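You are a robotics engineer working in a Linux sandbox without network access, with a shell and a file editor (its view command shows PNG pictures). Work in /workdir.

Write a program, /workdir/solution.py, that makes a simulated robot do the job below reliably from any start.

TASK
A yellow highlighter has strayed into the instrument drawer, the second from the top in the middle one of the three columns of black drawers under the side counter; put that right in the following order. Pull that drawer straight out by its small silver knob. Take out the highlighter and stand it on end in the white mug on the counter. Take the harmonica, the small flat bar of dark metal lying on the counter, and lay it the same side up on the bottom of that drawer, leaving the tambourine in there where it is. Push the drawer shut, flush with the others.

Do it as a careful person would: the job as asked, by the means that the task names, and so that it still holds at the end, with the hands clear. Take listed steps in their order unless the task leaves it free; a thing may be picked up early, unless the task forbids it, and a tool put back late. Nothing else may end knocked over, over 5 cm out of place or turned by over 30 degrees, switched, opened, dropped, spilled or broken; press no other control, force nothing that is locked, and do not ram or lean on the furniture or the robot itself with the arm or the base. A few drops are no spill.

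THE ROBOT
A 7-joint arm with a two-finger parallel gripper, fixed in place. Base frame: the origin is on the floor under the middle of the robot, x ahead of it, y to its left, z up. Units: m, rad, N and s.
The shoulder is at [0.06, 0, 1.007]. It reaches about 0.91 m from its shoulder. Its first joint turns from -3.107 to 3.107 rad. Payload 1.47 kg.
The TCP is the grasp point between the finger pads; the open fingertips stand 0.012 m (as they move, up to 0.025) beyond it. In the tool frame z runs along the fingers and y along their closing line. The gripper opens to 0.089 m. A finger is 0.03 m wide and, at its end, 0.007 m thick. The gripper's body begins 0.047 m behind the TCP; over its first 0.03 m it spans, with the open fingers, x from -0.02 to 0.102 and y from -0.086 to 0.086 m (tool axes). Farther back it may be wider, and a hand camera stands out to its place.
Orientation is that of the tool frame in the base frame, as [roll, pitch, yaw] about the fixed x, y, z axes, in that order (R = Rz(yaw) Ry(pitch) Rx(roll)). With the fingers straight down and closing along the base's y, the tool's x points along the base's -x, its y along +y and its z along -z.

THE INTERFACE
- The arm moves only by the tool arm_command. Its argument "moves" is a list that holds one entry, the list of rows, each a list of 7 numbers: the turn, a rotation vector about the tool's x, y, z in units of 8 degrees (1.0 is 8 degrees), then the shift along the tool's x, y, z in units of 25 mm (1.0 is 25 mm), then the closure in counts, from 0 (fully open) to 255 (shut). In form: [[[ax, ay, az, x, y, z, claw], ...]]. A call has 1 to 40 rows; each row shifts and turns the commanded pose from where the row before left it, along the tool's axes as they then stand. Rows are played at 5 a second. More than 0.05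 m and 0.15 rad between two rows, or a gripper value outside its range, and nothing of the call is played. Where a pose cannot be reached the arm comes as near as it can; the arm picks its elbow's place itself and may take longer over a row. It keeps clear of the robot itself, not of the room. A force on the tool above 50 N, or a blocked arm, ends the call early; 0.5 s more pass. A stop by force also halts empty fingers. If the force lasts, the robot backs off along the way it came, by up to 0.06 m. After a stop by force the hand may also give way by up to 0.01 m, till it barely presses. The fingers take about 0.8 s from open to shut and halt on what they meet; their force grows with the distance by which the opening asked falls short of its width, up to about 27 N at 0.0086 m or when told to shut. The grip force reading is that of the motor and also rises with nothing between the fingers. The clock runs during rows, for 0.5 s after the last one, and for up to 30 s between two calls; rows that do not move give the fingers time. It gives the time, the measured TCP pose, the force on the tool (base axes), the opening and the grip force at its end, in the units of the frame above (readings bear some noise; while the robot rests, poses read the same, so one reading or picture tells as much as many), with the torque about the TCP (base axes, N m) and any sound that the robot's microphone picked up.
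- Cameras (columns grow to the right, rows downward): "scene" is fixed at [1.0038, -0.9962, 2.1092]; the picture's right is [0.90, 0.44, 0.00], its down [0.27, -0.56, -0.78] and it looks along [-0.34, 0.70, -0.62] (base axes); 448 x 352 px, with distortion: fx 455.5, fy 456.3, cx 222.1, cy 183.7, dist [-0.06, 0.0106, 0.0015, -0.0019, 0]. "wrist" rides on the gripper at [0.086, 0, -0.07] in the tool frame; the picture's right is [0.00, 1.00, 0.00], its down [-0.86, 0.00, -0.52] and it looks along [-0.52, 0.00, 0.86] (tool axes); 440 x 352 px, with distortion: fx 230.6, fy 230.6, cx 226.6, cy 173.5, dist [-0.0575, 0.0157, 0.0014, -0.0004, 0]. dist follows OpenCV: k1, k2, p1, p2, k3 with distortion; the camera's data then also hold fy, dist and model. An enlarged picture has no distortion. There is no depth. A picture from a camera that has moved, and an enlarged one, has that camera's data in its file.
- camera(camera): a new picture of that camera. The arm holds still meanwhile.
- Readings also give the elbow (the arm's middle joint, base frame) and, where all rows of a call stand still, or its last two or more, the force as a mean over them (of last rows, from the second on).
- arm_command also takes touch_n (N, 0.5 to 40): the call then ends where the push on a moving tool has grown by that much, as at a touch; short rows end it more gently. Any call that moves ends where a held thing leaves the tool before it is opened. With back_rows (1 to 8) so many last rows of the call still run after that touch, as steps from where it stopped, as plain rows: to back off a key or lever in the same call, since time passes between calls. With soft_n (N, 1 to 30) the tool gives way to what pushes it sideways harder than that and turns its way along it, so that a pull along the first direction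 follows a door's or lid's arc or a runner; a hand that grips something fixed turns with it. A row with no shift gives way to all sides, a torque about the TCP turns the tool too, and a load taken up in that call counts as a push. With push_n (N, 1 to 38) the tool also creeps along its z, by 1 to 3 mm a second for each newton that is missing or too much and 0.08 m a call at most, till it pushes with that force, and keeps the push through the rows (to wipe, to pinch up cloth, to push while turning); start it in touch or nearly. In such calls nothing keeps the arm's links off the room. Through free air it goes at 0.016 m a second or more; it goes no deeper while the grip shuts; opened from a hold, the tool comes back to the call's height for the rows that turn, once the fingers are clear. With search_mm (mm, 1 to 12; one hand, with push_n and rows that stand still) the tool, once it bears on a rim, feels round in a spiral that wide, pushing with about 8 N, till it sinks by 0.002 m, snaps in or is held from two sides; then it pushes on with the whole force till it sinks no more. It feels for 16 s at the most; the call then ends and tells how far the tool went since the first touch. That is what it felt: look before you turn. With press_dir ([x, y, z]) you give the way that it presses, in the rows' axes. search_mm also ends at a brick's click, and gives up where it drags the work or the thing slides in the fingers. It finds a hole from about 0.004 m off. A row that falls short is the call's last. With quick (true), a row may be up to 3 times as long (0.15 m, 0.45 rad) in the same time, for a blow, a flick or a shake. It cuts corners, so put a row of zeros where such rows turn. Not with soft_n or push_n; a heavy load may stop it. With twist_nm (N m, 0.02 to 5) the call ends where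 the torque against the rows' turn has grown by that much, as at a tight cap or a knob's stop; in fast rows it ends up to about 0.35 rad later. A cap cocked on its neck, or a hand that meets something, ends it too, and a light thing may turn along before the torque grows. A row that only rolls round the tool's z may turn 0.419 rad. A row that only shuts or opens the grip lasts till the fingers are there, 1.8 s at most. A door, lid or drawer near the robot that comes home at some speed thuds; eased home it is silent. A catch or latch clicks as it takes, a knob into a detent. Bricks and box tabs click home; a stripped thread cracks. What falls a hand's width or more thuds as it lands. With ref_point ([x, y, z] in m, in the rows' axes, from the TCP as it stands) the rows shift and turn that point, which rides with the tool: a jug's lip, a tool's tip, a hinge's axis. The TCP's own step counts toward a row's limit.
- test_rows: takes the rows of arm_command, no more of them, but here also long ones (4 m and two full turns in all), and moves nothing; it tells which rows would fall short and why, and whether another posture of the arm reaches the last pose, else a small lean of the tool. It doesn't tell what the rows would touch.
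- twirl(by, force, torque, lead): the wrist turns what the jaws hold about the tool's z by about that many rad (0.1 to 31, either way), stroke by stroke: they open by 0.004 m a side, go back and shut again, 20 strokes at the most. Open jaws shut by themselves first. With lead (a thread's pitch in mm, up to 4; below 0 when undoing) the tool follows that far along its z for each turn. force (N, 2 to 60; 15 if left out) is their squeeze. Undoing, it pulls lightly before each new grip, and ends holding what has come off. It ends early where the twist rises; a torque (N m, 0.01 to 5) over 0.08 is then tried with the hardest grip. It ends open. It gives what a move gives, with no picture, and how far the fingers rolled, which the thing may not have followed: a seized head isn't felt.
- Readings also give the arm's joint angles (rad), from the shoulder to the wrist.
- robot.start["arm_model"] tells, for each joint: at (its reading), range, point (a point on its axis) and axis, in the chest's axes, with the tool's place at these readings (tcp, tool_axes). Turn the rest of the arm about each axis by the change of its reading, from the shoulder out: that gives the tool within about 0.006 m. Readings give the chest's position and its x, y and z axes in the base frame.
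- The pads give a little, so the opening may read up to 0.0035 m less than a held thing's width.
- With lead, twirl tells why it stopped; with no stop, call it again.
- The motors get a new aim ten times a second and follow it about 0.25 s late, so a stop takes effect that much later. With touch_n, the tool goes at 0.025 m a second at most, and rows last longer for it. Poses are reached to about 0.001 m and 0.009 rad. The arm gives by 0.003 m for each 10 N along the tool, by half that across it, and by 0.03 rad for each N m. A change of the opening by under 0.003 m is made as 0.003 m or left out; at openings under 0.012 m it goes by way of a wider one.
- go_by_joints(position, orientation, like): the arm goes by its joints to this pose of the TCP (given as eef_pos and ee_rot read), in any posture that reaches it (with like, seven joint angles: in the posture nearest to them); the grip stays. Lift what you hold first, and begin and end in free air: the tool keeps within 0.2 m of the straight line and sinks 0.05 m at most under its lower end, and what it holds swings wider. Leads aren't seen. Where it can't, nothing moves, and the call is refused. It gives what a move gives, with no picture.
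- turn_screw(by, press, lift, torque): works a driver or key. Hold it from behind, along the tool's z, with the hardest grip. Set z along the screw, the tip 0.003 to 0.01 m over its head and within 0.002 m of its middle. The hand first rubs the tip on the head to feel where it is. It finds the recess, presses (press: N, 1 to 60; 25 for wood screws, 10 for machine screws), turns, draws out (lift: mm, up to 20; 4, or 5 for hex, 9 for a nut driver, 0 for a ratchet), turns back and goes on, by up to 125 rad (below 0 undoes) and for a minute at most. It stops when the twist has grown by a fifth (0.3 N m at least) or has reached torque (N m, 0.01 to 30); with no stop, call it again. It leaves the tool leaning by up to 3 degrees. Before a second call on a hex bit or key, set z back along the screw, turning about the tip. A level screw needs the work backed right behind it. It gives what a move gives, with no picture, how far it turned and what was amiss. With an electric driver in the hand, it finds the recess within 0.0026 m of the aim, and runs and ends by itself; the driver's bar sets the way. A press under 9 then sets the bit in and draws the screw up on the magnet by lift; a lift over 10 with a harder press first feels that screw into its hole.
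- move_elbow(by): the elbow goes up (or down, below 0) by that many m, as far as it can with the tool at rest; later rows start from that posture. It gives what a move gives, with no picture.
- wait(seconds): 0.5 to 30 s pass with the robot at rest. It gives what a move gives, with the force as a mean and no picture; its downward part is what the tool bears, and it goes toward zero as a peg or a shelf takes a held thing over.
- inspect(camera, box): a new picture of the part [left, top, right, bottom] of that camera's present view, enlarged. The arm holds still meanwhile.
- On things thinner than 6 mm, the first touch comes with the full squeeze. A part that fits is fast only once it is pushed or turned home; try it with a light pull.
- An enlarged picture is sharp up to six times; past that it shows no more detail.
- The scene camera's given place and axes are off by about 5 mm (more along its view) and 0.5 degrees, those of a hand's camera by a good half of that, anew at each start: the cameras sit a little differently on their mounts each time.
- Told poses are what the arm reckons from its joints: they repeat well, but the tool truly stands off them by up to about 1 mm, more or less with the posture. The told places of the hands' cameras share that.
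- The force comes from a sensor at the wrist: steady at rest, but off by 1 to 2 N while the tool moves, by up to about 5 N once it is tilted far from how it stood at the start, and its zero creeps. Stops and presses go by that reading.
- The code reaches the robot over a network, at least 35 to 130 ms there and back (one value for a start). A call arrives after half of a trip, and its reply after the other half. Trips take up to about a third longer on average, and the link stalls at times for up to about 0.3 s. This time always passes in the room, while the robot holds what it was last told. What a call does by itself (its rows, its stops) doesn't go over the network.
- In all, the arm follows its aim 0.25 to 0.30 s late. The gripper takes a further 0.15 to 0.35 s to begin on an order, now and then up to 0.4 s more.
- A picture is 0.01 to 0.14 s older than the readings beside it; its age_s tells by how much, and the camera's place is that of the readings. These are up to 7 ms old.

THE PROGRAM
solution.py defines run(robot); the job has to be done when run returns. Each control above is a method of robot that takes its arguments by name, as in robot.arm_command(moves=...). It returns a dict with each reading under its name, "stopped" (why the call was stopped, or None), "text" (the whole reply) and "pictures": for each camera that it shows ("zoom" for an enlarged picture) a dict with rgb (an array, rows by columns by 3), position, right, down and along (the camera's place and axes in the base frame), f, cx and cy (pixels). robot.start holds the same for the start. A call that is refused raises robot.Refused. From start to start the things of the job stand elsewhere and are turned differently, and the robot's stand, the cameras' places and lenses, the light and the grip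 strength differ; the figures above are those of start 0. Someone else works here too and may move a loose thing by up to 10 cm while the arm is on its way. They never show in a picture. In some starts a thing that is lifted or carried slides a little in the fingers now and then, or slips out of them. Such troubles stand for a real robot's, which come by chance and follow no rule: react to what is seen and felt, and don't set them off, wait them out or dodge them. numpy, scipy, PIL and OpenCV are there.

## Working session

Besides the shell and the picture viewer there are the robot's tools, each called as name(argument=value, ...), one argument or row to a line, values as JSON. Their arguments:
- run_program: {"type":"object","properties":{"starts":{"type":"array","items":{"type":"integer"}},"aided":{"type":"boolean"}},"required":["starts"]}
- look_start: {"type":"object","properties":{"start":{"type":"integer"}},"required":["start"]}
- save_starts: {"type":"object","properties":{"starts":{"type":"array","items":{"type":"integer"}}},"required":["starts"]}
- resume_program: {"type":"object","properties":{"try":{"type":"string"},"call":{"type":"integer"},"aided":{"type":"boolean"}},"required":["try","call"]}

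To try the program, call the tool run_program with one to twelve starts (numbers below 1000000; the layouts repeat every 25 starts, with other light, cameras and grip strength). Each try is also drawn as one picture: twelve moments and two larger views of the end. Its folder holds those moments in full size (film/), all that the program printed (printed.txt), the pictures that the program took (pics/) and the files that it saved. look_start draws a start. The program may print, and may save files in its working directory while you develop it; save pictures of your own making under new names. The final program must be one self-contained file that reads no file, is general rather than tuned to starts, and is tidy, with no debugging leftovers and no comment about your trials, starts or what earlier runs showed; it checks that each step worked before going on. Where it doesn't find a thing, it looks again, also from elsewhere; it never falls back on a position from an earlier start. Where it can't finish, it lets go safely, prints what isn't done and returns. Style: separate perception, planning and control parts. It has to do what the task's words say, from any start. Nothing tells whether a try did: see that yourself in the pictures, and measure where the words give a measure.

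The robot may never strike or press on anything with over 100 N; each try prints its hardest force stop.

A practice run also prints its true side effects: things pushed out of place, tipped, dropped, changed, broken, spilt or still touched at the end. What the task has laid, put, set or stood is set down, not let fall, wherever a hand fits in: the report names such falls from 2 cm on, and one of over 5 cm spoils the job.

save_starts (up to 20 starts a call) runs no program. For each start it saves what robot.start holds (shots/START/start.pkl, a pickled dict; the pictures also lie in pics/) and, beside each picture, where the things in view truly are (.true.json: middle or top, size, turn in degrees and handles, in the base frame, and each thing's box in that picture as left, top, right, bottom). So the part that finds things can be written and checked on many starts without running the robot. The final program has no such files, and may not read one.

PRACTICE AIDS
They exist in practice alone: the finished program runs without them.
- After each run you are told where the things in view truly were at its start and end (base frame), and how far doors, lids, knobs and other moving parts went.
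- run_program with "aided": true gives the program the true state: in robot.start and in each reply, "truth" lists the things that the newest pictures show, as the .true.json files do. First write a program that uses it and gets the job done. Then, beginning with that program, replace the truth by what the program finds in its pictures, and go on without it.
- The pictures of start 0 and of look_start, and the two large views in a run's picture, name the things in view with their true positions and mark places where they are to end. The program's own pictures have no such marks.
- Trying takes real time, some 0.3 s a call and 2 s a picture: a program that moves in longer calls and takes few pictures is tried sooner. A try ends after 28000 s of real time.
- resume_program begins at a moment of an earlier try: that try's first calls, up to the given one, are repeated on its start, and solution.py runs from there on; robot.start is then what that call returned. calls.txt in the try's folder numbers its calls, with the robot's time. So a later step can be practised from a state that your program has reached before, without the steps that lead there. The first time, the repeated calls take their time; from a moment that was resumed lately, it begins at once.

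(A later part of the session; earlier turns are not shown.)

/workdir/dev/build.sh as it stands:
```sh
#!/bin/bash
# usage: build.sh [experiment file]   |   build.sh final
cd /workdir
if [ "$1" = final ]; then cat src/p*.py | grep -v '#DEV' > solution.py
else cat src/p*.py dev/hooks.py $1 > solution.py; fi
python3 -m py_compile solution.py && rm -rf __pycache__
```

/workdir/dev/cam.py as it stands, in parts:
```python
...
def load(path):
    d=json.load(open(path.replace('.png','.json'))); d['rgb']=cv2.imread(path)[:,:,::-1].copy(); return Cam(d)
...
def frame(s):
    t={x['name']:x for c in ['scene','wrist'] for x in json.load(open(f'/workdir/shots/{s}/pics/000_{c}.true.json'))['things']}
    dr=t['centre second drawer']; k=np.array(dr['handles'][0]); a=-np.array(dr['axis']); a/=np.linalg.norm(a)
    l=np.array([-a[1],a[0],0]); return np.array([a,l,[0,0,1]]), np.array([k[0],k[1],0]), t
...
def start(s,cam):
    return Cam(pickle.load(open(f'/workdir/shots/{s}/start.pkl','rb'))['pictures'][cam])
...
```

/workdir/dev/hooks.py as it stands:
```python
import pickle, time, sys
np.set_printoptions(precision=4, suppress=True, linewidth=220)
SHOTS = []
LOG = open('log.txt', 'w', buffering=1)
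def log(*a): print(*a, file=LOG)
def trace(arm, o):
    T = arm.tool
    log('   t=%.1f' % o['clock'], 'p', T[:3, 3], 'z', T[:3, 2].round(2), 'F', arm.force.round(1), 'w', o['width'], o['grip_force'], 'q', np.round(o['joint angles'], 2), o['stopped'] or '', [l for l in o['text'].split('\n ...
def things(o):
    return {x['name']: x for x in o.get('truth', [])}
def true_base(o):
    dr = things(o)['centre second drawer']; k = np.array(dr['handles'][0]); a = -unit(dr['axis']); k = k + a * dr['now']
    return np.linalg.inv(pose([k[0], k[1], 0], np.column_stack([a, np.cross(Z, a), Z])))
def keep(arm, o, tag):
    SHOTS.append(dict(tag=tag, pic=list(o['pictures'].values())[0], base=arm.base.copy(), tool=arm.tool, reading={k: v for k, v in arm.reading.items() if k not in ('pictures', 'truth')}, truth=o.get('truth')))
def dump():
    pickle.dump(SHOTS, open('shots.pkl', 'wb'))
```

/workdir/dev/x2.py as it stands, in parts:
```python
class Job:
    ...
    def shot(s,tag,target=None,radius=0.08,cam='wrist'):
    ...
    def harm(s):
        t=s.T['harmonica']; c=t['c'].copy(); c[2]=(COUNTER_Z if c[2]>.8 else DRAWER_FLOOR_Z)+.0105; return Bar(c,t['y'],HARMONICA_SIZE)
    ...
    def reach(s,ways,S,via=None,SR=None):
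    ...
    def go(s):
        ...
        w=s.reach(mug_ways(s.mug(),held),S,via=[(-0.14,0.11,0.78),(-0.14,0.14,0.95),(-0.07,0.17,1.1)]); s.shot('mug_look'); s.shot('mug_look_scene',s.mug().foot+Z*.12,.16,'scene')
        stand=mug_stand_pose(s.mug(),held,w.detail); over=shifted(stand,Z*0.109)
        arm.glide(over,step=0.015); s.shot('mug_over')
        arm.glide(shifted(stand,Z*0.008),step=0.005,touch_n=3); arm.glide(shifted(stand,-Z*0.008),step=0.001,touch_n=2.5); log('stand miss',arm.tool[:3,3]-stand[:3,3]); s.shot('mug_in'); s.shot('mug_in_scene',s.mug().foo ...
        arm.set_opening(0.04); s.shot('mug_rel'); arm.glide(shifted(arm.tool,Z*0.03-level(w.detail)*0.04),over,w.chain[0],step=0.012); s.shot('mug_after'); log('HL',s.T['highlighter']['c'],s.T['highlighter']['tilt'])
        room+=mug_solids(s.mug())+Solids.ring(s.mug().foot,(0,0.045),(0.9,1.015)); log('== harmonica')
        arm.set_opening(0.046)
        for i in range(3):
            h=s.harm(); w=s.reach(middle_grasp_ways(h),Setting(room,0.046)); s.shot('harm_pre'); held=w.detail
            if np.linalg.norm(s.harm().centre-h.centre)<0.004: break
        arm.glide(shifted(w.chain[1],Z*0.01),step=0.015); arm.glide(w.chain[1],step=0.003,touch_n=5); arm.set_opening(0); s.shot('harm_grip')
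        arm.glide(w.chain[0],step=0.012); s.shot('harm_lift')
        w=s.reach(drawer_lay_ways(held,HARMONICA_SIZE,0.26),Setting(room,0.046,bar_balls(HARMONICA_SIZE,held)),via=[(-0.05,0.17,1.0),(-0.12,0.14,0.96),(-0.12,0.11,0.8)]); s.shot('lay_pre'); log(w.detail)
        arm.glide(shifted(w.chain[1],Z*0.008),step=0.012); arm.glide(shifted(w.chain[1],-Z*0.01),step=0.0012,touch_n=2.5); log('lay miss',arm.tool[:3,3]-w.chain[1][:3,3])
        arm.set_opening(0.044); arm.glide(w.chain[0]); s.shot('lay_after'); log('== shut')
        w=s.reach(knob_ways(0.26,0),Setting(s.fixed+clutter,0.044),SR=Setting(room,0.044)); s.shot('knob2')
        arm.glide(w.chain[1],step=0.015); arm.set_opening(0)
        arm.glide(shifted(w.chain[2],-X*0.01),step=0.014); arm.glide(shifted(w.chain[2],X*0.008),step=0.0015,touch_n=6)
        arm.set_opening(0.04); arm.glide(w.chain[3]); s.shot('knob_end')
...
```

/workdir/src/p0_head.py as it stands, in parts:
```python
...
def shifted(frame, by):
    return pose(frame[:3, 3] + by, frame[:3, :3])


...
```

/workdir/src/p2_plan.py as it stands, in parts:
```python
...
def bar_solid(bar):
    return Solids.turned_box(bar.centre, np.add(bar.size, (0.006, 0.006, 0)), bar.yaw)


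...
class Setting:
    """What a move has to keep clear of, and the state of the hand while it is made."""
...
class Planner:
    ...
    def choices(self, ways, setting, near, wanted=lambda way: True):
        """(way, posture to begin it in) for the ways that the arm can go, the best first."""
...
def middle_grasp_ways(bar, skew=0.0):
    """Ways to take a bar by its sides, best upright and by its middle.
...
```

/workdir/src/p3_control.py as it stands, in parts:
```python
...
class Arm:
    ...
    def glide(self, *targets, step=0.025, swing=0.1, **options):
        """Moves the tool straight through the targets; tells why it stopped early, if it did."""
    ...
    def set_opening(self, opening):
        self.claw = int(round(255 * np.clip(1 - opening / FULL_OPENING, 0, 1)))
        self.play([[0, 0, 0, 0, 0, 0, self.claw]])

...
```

```bash
cd /workdir; sed -n 305,316p src/p2_plan.py; cat dev/fake.py dev/cam.py dev/show.py dev/t9.py dev/base.py; nproc; free -g; ls shots shots/0; ls runs/009_start1 | head -20
```

```text
        own = np.minimum(own, (self.trunk.distance(in_base[:, joints > 2]) - radii[joints > 2]).min(1))
        for near, far, allowance in ((joints <= 2, joints >= 4, 0), (joints == 4, joints == 6, 0.015)):
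            apart = np.linalg.norm(centres[:, near, None] - centres[:, None, far], axis=-1)
            own = np.minimum(own, (apart - radii[near, None] - radii[far]).min((1, 2)) + allowance)
        return np.minimum(gap, own - self.SELF_MARGIN)

    def room(self, postures, setting):
        return np.minimum(self.arm_room(postures, setting),
                          self.hand_room(self.kinematics.tcp(postures), setting))

    def seeds(self, target, count):
        """Postures with the elbow up, spread round the bearing of a target."""
"""Kinematic stand-in for planning tests."""
import sys,pickle,json,io,os,numpy as np,traceback,time
from scipy.spatial.transform import Rotation
os.makedirs('/tmp/fake',exist_ok=True); os.chdir('/tmp/fake')
G={'__name__':'sol'}; sys.modules['sol']=sys.modules[__name__]; exec(open('/workdir/solution.py').read(),G)
class Fake:
    class Refused(Exception): pass
    def __init__(s,n):
        s.start=pickle.load(open(f'/workdir/shots/{n}/start.pkl','rb'))
        t={x['name']:x for c in ['scene','wrist'] for x in json.load(open(f'/workdir/shots/{n}/pics/000_{c}.true.json'))['things']}
        s.start['truth']=list(t.values()); s.K=G['Kinematics'](s.start); s.q=np.array(s.start['joint angles']); s.w=.089; s.calls=0
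        Bi=np.linalg.inv(G['true_base'](s.start))
        for nme,c in (('highlighter',(-.083,.091,.512)),('highlighter cap',(-.034,.091,.512)),('tambourine',(-.026,-.06,.528))):
            s.start['truth'].append(dict(name=nme,centre=G['apply'](Bi,c).tolist(),yaw=0,tilt=90))
    def rd(s,stop=None):
        T=s.K.tcp(s.q)[0]; s.calls+=1
        return {'eef_pos':T[:3,3].tolist(),'ee_rot':Rotation.from_matrix(T[:3,:3]).as_euler('xyz').tolist(),'joint angles':s.q.tolist(),'force':[0,0,0],'width':s.w,'grip_force':0,'stopped':stop,'text':'','clock':0,'truth':s.start['truth']}
    def arm_command(s,moves,**kw):
        T=s.K.tcp(s.q)[0]
        for r in moves[0]:
            T=T@G['pose'](np.array(r[3:6])*.025,Rotation.from_rotvec(np.array(r[:3])*np.radians(8)).as_matrix())
            q,ok=s.K.solve(T,s.q); s.q=q[0]; s.w=max(.016,.0889*(1-r[6]/255))
            if not ok[0]: print('  SHORT'); return s.rd('short')
        return s.rd()
    def go_by_joints(s,position,orientation,like): s.q=np.array(like); return s.rd()
    def camera(s,camera,**k): return {'pictures':{camera:s.start['pictures'][camera]},'truth':s.start['truth']}
    inspect=camera
if __name__=='__main__':
    G['dump']=lambda:None
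    for n in map(int,sys.argv[1:]):
        G['LOG']=open(f'/tmp/fake/log{n}.txt','w',buffering=1); f=Fake(n); t=time.time()
        try: G['run'](f); r='ok'
        except Exception as e: r=traceback.format_exc().split('in go')[-1].split('\n')[1][:110]+repr(e)
        L=open(f'/tmp/fake/log{n}.txt').read()
        print(n,r,f.calls,round(time.time()-t,1),'routes',' '.join(l.split()[1] for l in L.split('\n') if l.startswith(' route')))
import numpy as np, cv2, json, pickle
np.set_printoptions(precision=4,suppress=True,linewidth=200)
class Cam:
    def __init__(s,d):
        s.rgb=d.get('rgb'); s.p=np.array(d['position'],float)
        s.R=np.array([d['right'],d['down'],d['along']],float)
        s.f=np.array([d['f'],d.get('fy',d['f'])]); s.c=np.array([d['cx'],d['cy']])
        s.dist=np.array(d.get('dist',np.zeros(5)),float)
    def _d(s,xy):
        k1,k2,p1,p2,k3=s.dist; x,y=xy[...,0],xy[...,1]; r2=x*x+y*y
        g=1+r2*(k1+r2*(k2+r2*k3))
        return np.stack([x*g+2*p1*x*y+p2*(r2+2*x*x),y*g+p1*(r2+2*y*y)+2*p2*x*y],-1)
    def proj(s,P):
        q=(np.asarray(P,float)-s.p)@s.R.T
        return s._d(q[...,:2]/q[...,2:])*s.f+s.c
    def ray(s,uv):
        t=(np.asarray(uv,float)-s.c)/s.f; xy=t.copy()
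        for _ in range(12): xy=xy+t-s._d(xy)
        d=np.concatenate([xy,np.ones(xy.shape[:-1]+(1,))],-1)@s.R
        return d/np.linalg.norm(d,axis=-1,keepdims=True)
    def onz(s,uv,z):
        d=s.ray(uv); return s.p+d*((z-s.p[2])/d[...,2:])
def load(path):
    d=json.load(open(path.replace('.png','.json'))); d['rgb']=cv2.imread(path)[:,:,::-1].copy(); return Cam(d)
def tri(obs):
    A=np.zeros((3,3)); b=np.zeros(3)
    for c,uv in obs:
        d=c.ray(uv); M=np.eye(3)-np.outer(d,d); A+=M; b+=M@c.p
    P=np.linalg.solve(A,b)
    return P,[float(np.round(np.linalg.norm(c.proj(P)-uv),1)) for c,uv in obs]
def frame(s):
    t={x['name']:x for c in ['scene','wrist'] for x in json.load(open(f'/workdir/shots/{s}/pics/000_{c}.true.json'))['things']}
    dr=t['centre second drawer']; k=np.array(dr['handles'][0]); a=-np.array(dr['axis']); a/=np.linalg.norm(a)
    l=np.array([-a[1],a[0],0]); return np.array([a,l,[0,0,1]]), np.array([k[0],k[1],0]), t
def incab(c,s):
    R,o,_=frame(s); c.p=R@(c.p-o); c.R=c.R@R.T; return c
def start(s,cam):
    return Cam(pickle.load(open(f'/workdir/shots/{s}/start.pkl','rb'))['pictures'][cam])
def shotcam(s):
    c=Cam(s['pic']); B=s['base']; c.p=B[:3,:3]@c.p+B[:3,3]; c.R=c.R@B[:3,:3].T; return c
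import sys,pickle,glob,cv2,numpy as np
sys.path.insert(0,'/workdir/dev')
from mont import mont
# show.py cols size run:tag,tag ...
ims=[]
for a in sys.argv[3:]:
    r,tags=a.split(':')
    for d in sorted(glob.glob(f'/workdir/runs/{r}*/shots.pkl')):
        for n,s in enumerate(pickle.load(open(d,'rb'))):
            if tags=='' or s['tag'] in tags.split(',') or str(n) in tags.split(','):
                im=s['pic']['rgb'][:,:,::-1].copy(); cv2.putText(im,f"{d.split('/')[-2]} {n} {s['tag']}",(3,12),0,.4,(0,255,255)); ims.append(im)
mont('/workdir/pics/m.png',ims,int(sys.argv[1]),int(sys.argv[2]))
from fake import *
globals().update(G)
rng=np.random.default_rng(1); res=[]
f=Fake(0); J=Job(f); P=J.P
stands=[(45,x,y) for x in (-.536,-.586,-.636) for y in (.221,.271,.321)]+[(0,-.586,.221),(0,-.536,.321),(90,-.386,.471)]
t0=time.time()
for i in range(150):
    yw,x,y=stands[rng.integers(len(stands))]; P.kinematics.place_base(pose([x,y,0],turn(Z,-np.radians(yw))))
    while True:
        h=Bar(np.array([rng.uniform(.02,.26),rng.uniform(.13,.4),.8905]),rng.uniform(-3.14,3.14),HARMONICA_SIZE); m=Mug(np.array([rng.uniform(.04,.26),rng.uniform(.14,.4),.88]),rng.uniform(-3.14,3.14))
        if np.linalg.norm((m.foot+level(m.handle_yaw)*.019-h.centre)[:2])>.12: break
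    room=J.fixed+drawer_solids(0.26)+tambourine_solid([-.026,-.06])+mug_solids(m)+Solids.ring(m.foot,(0,0.03),(0.9,1.015))
    r=None
    for skew,op in ((0,.046),(0,.038),(.35,.06),(.6,.075)):
        ch=P.choices(middle_grasp_ways(h,skew),Setting(room+bar_solid(h),op),f.q)
        if ch:
            held=ch[0][0].detail; lay=P.choices(drawer_lay_ways(held,HARMONICA_SIZE,.26),Setting(room,.044,bar_balls(HARMONICA_SIZE,held)),f.q)
            r=(skew,op,round(abs(np.arcsin(held[0,2])),1),bool(lay)); break
    res.append(r)
    if r is None: print('none',(yw,x,y),h.centre[:2].round(2),round(np.degrees(h.yaw)%180),m.foot[:2].round(2))
from collections import Counter
print(sorted(Counter(map(str,res)).items()),time.time()-t0)
import numpy as np, pickle, json
from scipy.spatial.transform import Rotation as Rot
np.set_printoptions(precision=4,suppress=True,linewidth=200)
Z=np.array([0,0,1.])
def unit(v): return np.asarray(v,float)/np.linalg.norm(v)
class Arm:
    def __init__(s,robot):
        s.r=robot; s.claw=0; s.upd(robot.start); s.shots=[]
    def upd(s,o):
        s.o=o; s.p=np.array(o['eef_pos']); s.R=Rot.from_euler('xyz',o['ee_rot']).as_matrix(); return o
    def rows(s,p,R,step=0.04,turn=0.13,p0=None,R0=None):
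        p0=s.p if p0 is None else p0; R0=s.R if R0 is None else R0
        rv=Rot.from_matrix(R0.T@R).as_rotvec()
        n=max(1,int(np.ceil(max(np.linalg.norm(p-p0)/step,np.linalg.norm(rv)/turn))))
        out=[]
        for i in range(n):
            Ri=R0@Rot.from_rotvec(rv*i/n).as_matrix()
            out.append([*(rv/n/np.radians(8)),*(Ri.T@(p-p0)/n/0.025),s.claw])
        return [[float(x) for x in r] for r in out]
    def move(s,p,R=None,step=0.04,turn=0.13,**kw):
        R=s.R if R is None else R; p=np.asarray(p,float)
        rows=s.rows(p,R,step,turn)
        for i in range(0,len(rows),40):
            o=s.upd(s.r.arm_command(moves=[rows[i:i+40]],**kw))
            if o['stopped']: break
        print('move',p,'err',s.p-p,np.degrees(Rot.from_matrix(R.T@s.R).as_rotvec()),'F',o['force'],'w',o['width'],'stop',o['stopped'],'q',o['joint angles'],'t',o['clock'],list(o.get('pictures',{})))
        return o
    def grip(s,c,n=1):
        s.claw=c
        o=s.upd(s.r.arm_command(moves=[[[0,0,0,0,0,0,c]]*n]))
        print('grip',c,o['width'],o['grip_force'],o['force'],s.p); return o
    def shot(s,cam='wrist',box=None,tag=''):
        o=s.r.camera(camera=cam) if box is None else s.r.inspect(camera=cam,box=box)
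        o['tag']=tag; o['state']={k:v for k,v in s.o.items() if k!='pictures'}; s.shots.append(o); return o
    def save(s,name='shots.pkl'):
        pickle.dump(s.shots,open(name,'wb'))
def tool(heading,tilt):
    """fingers tilted from straight down toward heading; camera on the back side"""
    h=np.array([np.cos(heading),np.sin(heading),0])
    z=-Z*np.cos(tilt)+h*np.sin(tilt); y=np.cross(Z,h)
    return np.array([np.cross(y,z),y,z]).T
def things(o):
    t=o.get('truth'); 
    if isinstance(t,dict): t=t.get('things',t)
    return {x['name']:x for x in t}
2
               total        used        free      shared  buff/cache   available
Mem:               3           0           3           0           0           3
Swap:              0           0           0
shots:
0
1
10
11
12
13
14
2
3
4
5
6
7
8
9

shots/0:
pics
start.pkl
calls.txt
film
film.png
log.txt
pics
printed.txt
shots.pkl
solution.py
```

```bash
cd /workdir; cat shots/0/*scene*.true.json 2>/dev/null | head -c 3000 || ls -R shots/0; python3 -c "
import pickle
s=pickle.load(open('shots/0/start.pkl','rb'))
print(s.keys()); print({k:(v if k!='rgb' else v.shape) for k,v in s['pictures']['wrist'].items()})
print(s['text'][:1500])
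"
```

```text
dict_keys(['stopped', 'text', 'clock', 'eef_pos', 'ee_rot', 'force', 'wrist_torque', 'width', 'grip_force', 'joint angles', 'elbow', 'chest position', 'chest axes', 'pictures', 'arm_model'])
{'position': array([0.3032, 0.1054, 1.2852]), 'right': array([-5.e-04,  1.e+00, -7.e-04]), 'down': array([8.562e-01, 8.000e-04, 5.167e-01]), 'along': array([ 5.167e-01, -3.000e-04, -8.562e-01]), 'f': 230.6, 'cx': 226.6, 'cy': 173.5, 'fy': 230.6, 'dist': array([-0.0575,  0.0157,  0.0014, -0.0004,  0.    ]), 'model': 'radial', 'age_s': 0.023, 'rgb': (352, 440, 3)}
clock: 0.0
eef_pos: [0.3894, 0.1058, 1.2156]
ee_rot: [-3.142, 0.0, 3.141]
force: [0.0, 0.0, 0.0]
wrist_torque: [0.0, 0.0, 0.0]
width: 0.0888
grip_force: 0.1
joint angles: [1.639, -0.597, -0.777, 1.607, -0.438, 1.951, -2.358]
elbow: [0.106, -0.1312, 1.2701]
chest position: [-0.0, 0.0001, 1.0071]
chest axes: [[1.0, 0.0004, 0.0], [-0.0004, 1.0, 0.0], [0.0, 0.0, 1.0]]
```

```bash
cd /workdir; python3 - <<'E'
import re
s=open('dev/x2.py').read()
s=s.replace("""h=s.harm(); w=s.reach(middle_grasp_ways(h),Setting(room,0.046)); s.shot('harm_pre'); held=w.detail
""","""h=s.harm()
            for skew,op in ((0,.046),(0,.038),(.35,.06),(.6,.075)):
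                if s.P.choices(middle_grasp_ways(h,skew),Setting(room+bar_solid(h),op),arm.posture): break
            log('skew',skew,op); arm.set_opening(op)
            w=s.reach(middle_grasp_ways(h,skew),Setting(room+bar_solid(h),op)); s.shot('harm_pre'); held=w.detail; log('held',held)
""")
s=s.replace("arm.glide(shifted(w.chain[1],Z*0.01),step=0.015); arm.glide(w.chain[1],step=0.003,touch_n=5); arm.set_opening(0); s.shot('harm_grip')","arm.glide(shifted(w.chain[1],-w.chain[1][:3,2]*0.01),step=0.015); arm.glide(w.chain[1],step=0.003,touch_n=5); arm.set_opening(0); s.shot('harm_grip')")
open('dev/x2.py','w').write(s)
E
dev/build.sh dev/x2.py; cd dev; (python3 fake.py 0 1 2 3 4 5 6 7 & python3 fake.py 8 9 10 11 12 13 14; wait); grep -h skew /tmp/fake/log*.txt | sort | uniq -c
```

```text
0 ok 82 5.7 routes 2 3 6 5 3 2 4 2 4 4
1 ok 76 5.0 routes 2 5 3 4 3 2 4 2 4 3
2 ok 74 4.3 routes 3 2 2 4 3 2 4 3 4 3
3 ok 75 4.4 routes 2 3 1 7 4 2 4 2 4 4
4   File "<string>", line 849, in reachTrouble('no way') 54 4.5 routes 2 3 1 4 3 2 4 4
5 ok 78 6.3 routes 1 3 5 5 3 3 4 1 4 6
6 ok 79 5.5 routes 3 4 2 5 4 2 4 1 None 4 5
7   File "<string>", line 849, in reachTrouble('no way') 63 5.4 routes 7 5 1 5 2 2 4 3
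8 ok 84 4.3 routes 2 4 1 6 4 2 4 5 None 4 4
9 ok 93 12.5 routes 2 3 1 7 4 2 4 5 None None None None None None None None None 7 5
10 ok 83 7.8 routes 2 4 6 4 3 2 4 2 None 4 3
11 ok 77 7.4 routes 3 4 2 4 2 2 4 2 None None None None None None 6 3
12 ok 88 8.0 routes 3 5 4 3 2 2 4 4 None None None None None None 6 6
13 ok 78 13.3 routes 4 5 1 4 2 2 4 None None 3 None None None None None None 6 3
14   File "<string>", line 849, in reachTrouble('no way') 56 15.1 routes 3 3 4 3 4 2 4 4 None None None None None None None None None None None None
     13 skew 0 0.046
      2 skew 0.35 0.06
```

```bash
cd /workdir; for n in 4 7 14; do echo == $n; grep -v '^   t=' /tmp/fake/log$n.txt | tail -22 | cut -c1-150; done
```

```text
== 4
choices 2 0.03
 route 3 cost 0.0 0.16
== highlighter
choices 2 0.04
 route 2 cost 0.34 0.28
held [[ 0.995  -0.      0.0998  0.045 ]
 [-0.     -1.      0.      0.    ]
 [ 0.0998 -0.     -0.995   0.0241]
 [ 0.      0.      0.      1.    ]]
choices 16 0.53
 route 4 cost 0.02 0.59
stand miss [-0.     0.    -0.008]
HL [-0.083  0.091  0.512] 90
== harmonica
skew 0 0.046
choices 12 0.4
 route 4 cost 2.78 0.74
held [[-0.6967 -0.      0.7174  0.    ]
 [-0.      1.      0.      0.    ]
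 [-0.7174 -0.     -0.6967  0.028 ]
 [ 0.      0.      0.      1.    ]]
choices 0 0.01
== 7
choices 2 0.04
 route 2 cost 0.0 0.31
== highlighter
choices 2 0.04
 route 2 cost 0.34 0.32
held [[ 0.995  -0.      0.0998  0.045 ]
 [-0.     -1.      0.      0.    ]
 [ 0.0998 -0.     -0.995   0.0241]
 [ 0.      0.      0.      1.    ]]
choices 17 0.58
 route 4 cost 0.07 0.64
stand miss [-0.     0.    -0.008]
HL [-0.083  0.091  0.512] 90
== harmonica
skew 0 0.046
choices 12 0.48
 route 3 cost 3.28 1.09
held [[-0.5403 -0.      0.8415 -0.    ]
 [-0.      1.      0.      0.    ]
 [-0.8415 -0.     -0.5403  0.0327]
 [ 0.      0.      0.      1.    ]]
choices 0 0.01
== 14
HL [-0.083  0.091  0.512] 90
== harmonica
skew 0 0.046
choices 19 0.44
 route 4 cost 1.78 0.83
held [[-0.9211 -0.      0.3894  0.    ]
 [-0.      1.      0.     -0.    ]
 [-0.3894 -0.     -0.9211  0.0214]
 [ 0.      0.      0.      1.    ]]
choices 12 0.22
 route None cost 0.01 0.48
 route None cost 0.01 0.72
 route None cost 0.01 0.98
 route None cost 0.01 1.26
 route None cost 0.13 1.57
 route None cost 0.13 2.04
 route None cost 0.01 3.85
 route None cost 0.01 5.73
 route None cost 0.01 6.93
 route None cost 0.01 8.28
 route None cost 0.13 9.66
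 route None cost 0.13 10.97
```

```bash
cd /workdir/dev; cat > t10.py <<'E'
from cam import *
for s in range(15):
    R,o,t=frame(s); dy=np.degrees(np.arctan2(R[1,0],R[0,0]))
    h=t['harmonica']; m=t['mug']
    hc=R@(np.array(h['centre'])-o); mc=R@(np.array(m['centre'])-o); my=np.radians(m['yaw']+dy)
    sh=R@(np.array([.06,0,0])-o)
    print(s,'yaw',round(-dy),'shoulder',sh[:2].round(3),'harm',hc[:2].round(3),round((h['yaw']+dy)%180),'mug',(mc[:2]-.019*np.array([np.cos(my),np.sin(my)])).round(3),round(np.degrees(my)%360),'dist',np.linalg.norm((hc-sh)[:2]).round(3))
E
python3 t10.py
```

```text
0 yaw 45 shoulder [-0.593  0.228] harm [0.103 0.18 ] 90 mug [0.074 0.379] 119 dist 0.697
1 yaw 45 shoulder [-0.544  0.278] harm [0.03  0.147] 8 mug [0.192 0.295] 112 dist 0.588
2 yaw 45 shoulder [-0.544  0.179] harm [0.16 0.17] 152 mug [0.123 0.365] 147 dist 0.704
3 yaw 45 shoulder [-0.544  0.228] harm [0.153 0.33 ] 140 mug [0.219 0.234] 359 dist 0.705
4 yaw 45 shoulder [-0.494  0.229] harm [0.118 0.176] 32 mug [0.129 0.37 ] 218 dist 0.614
5 yaw 45 shoulder [-0.544  0.228] harm [0.022 0.284] 131 mug [0.174 0.164] 113 dist 0.568
6 yaw 45 shoulder [-0.544  0.228] harm [0.237 0.354] 150 mug [0.171 0.173] 133 dist 0.791
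7 yaw 0 shoulder [-0.526  0.221] harm [0.249 0.147] 10 mug [0.236 0.278] 336 dist 0.779
8 yaw 45 shoulder [-0.494  0.178] harm [0.222 0.288] 123 mug [0.106 0.14 ] 160 dist 0.724
9 yaw 45 shoulder [-0.544  0.228] harm [0.179 0.176] 173 mug [0.052 0.248] 195 dist 0.725
10 yaw 45 shoulder [-0.543  0.178] harm [0.105 0.382] 90 mug [0.171 0.248] 257 dist 0.679
11 yaw 0 shoulder [-0.476  0.321] harm [0.19  0.387] 116 mug [0.085 0.375] 184 dist 0.669
12 yaw 45 shoulder [-0.544  0.228] harm [0.082 0.133] 79 mug [0.218 0.383] 110 dist 0.633
13 yaw 45 shoulder [-0.494  0.229] harm [0.221 0.228] 146 mug [0.07  0.302] 13 dist 0.714
14 yaw 90 shoulder [-0.386  0.411] harm [0.215 0.18 ] 115 mug [0.193 0.357] 91 dist 0.644
```

look_start(
  start=7,
)

```text
clock: 0.0
eef_pos: [0.3809, -0.0913, 1.2336]
ee_rot: [-3.141, 0.0, -3.141]
force: [0.0, 0.0, 0.0]
wrist_torque: [0.0, 0.0, 0.0]
width: 0.0888
grip_force: 0.0
joint angles: [-1.943, -0.789, 0.761, 1.524, 0.625, 2.149, 2.164]
elbow: [0.1601, 0.1561, 1.2401]
chest position: [0.0001, 0.0, 1.0069]
chest axes: [[1.0, -0.0002, 0.0], [0.0002, 1.0, 0.0], [0.0, 0.0, 1.0]]
pictures: runs/010_start7/pics/000_scene.png, runs/010_start7/pics/000_wrist.png
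```

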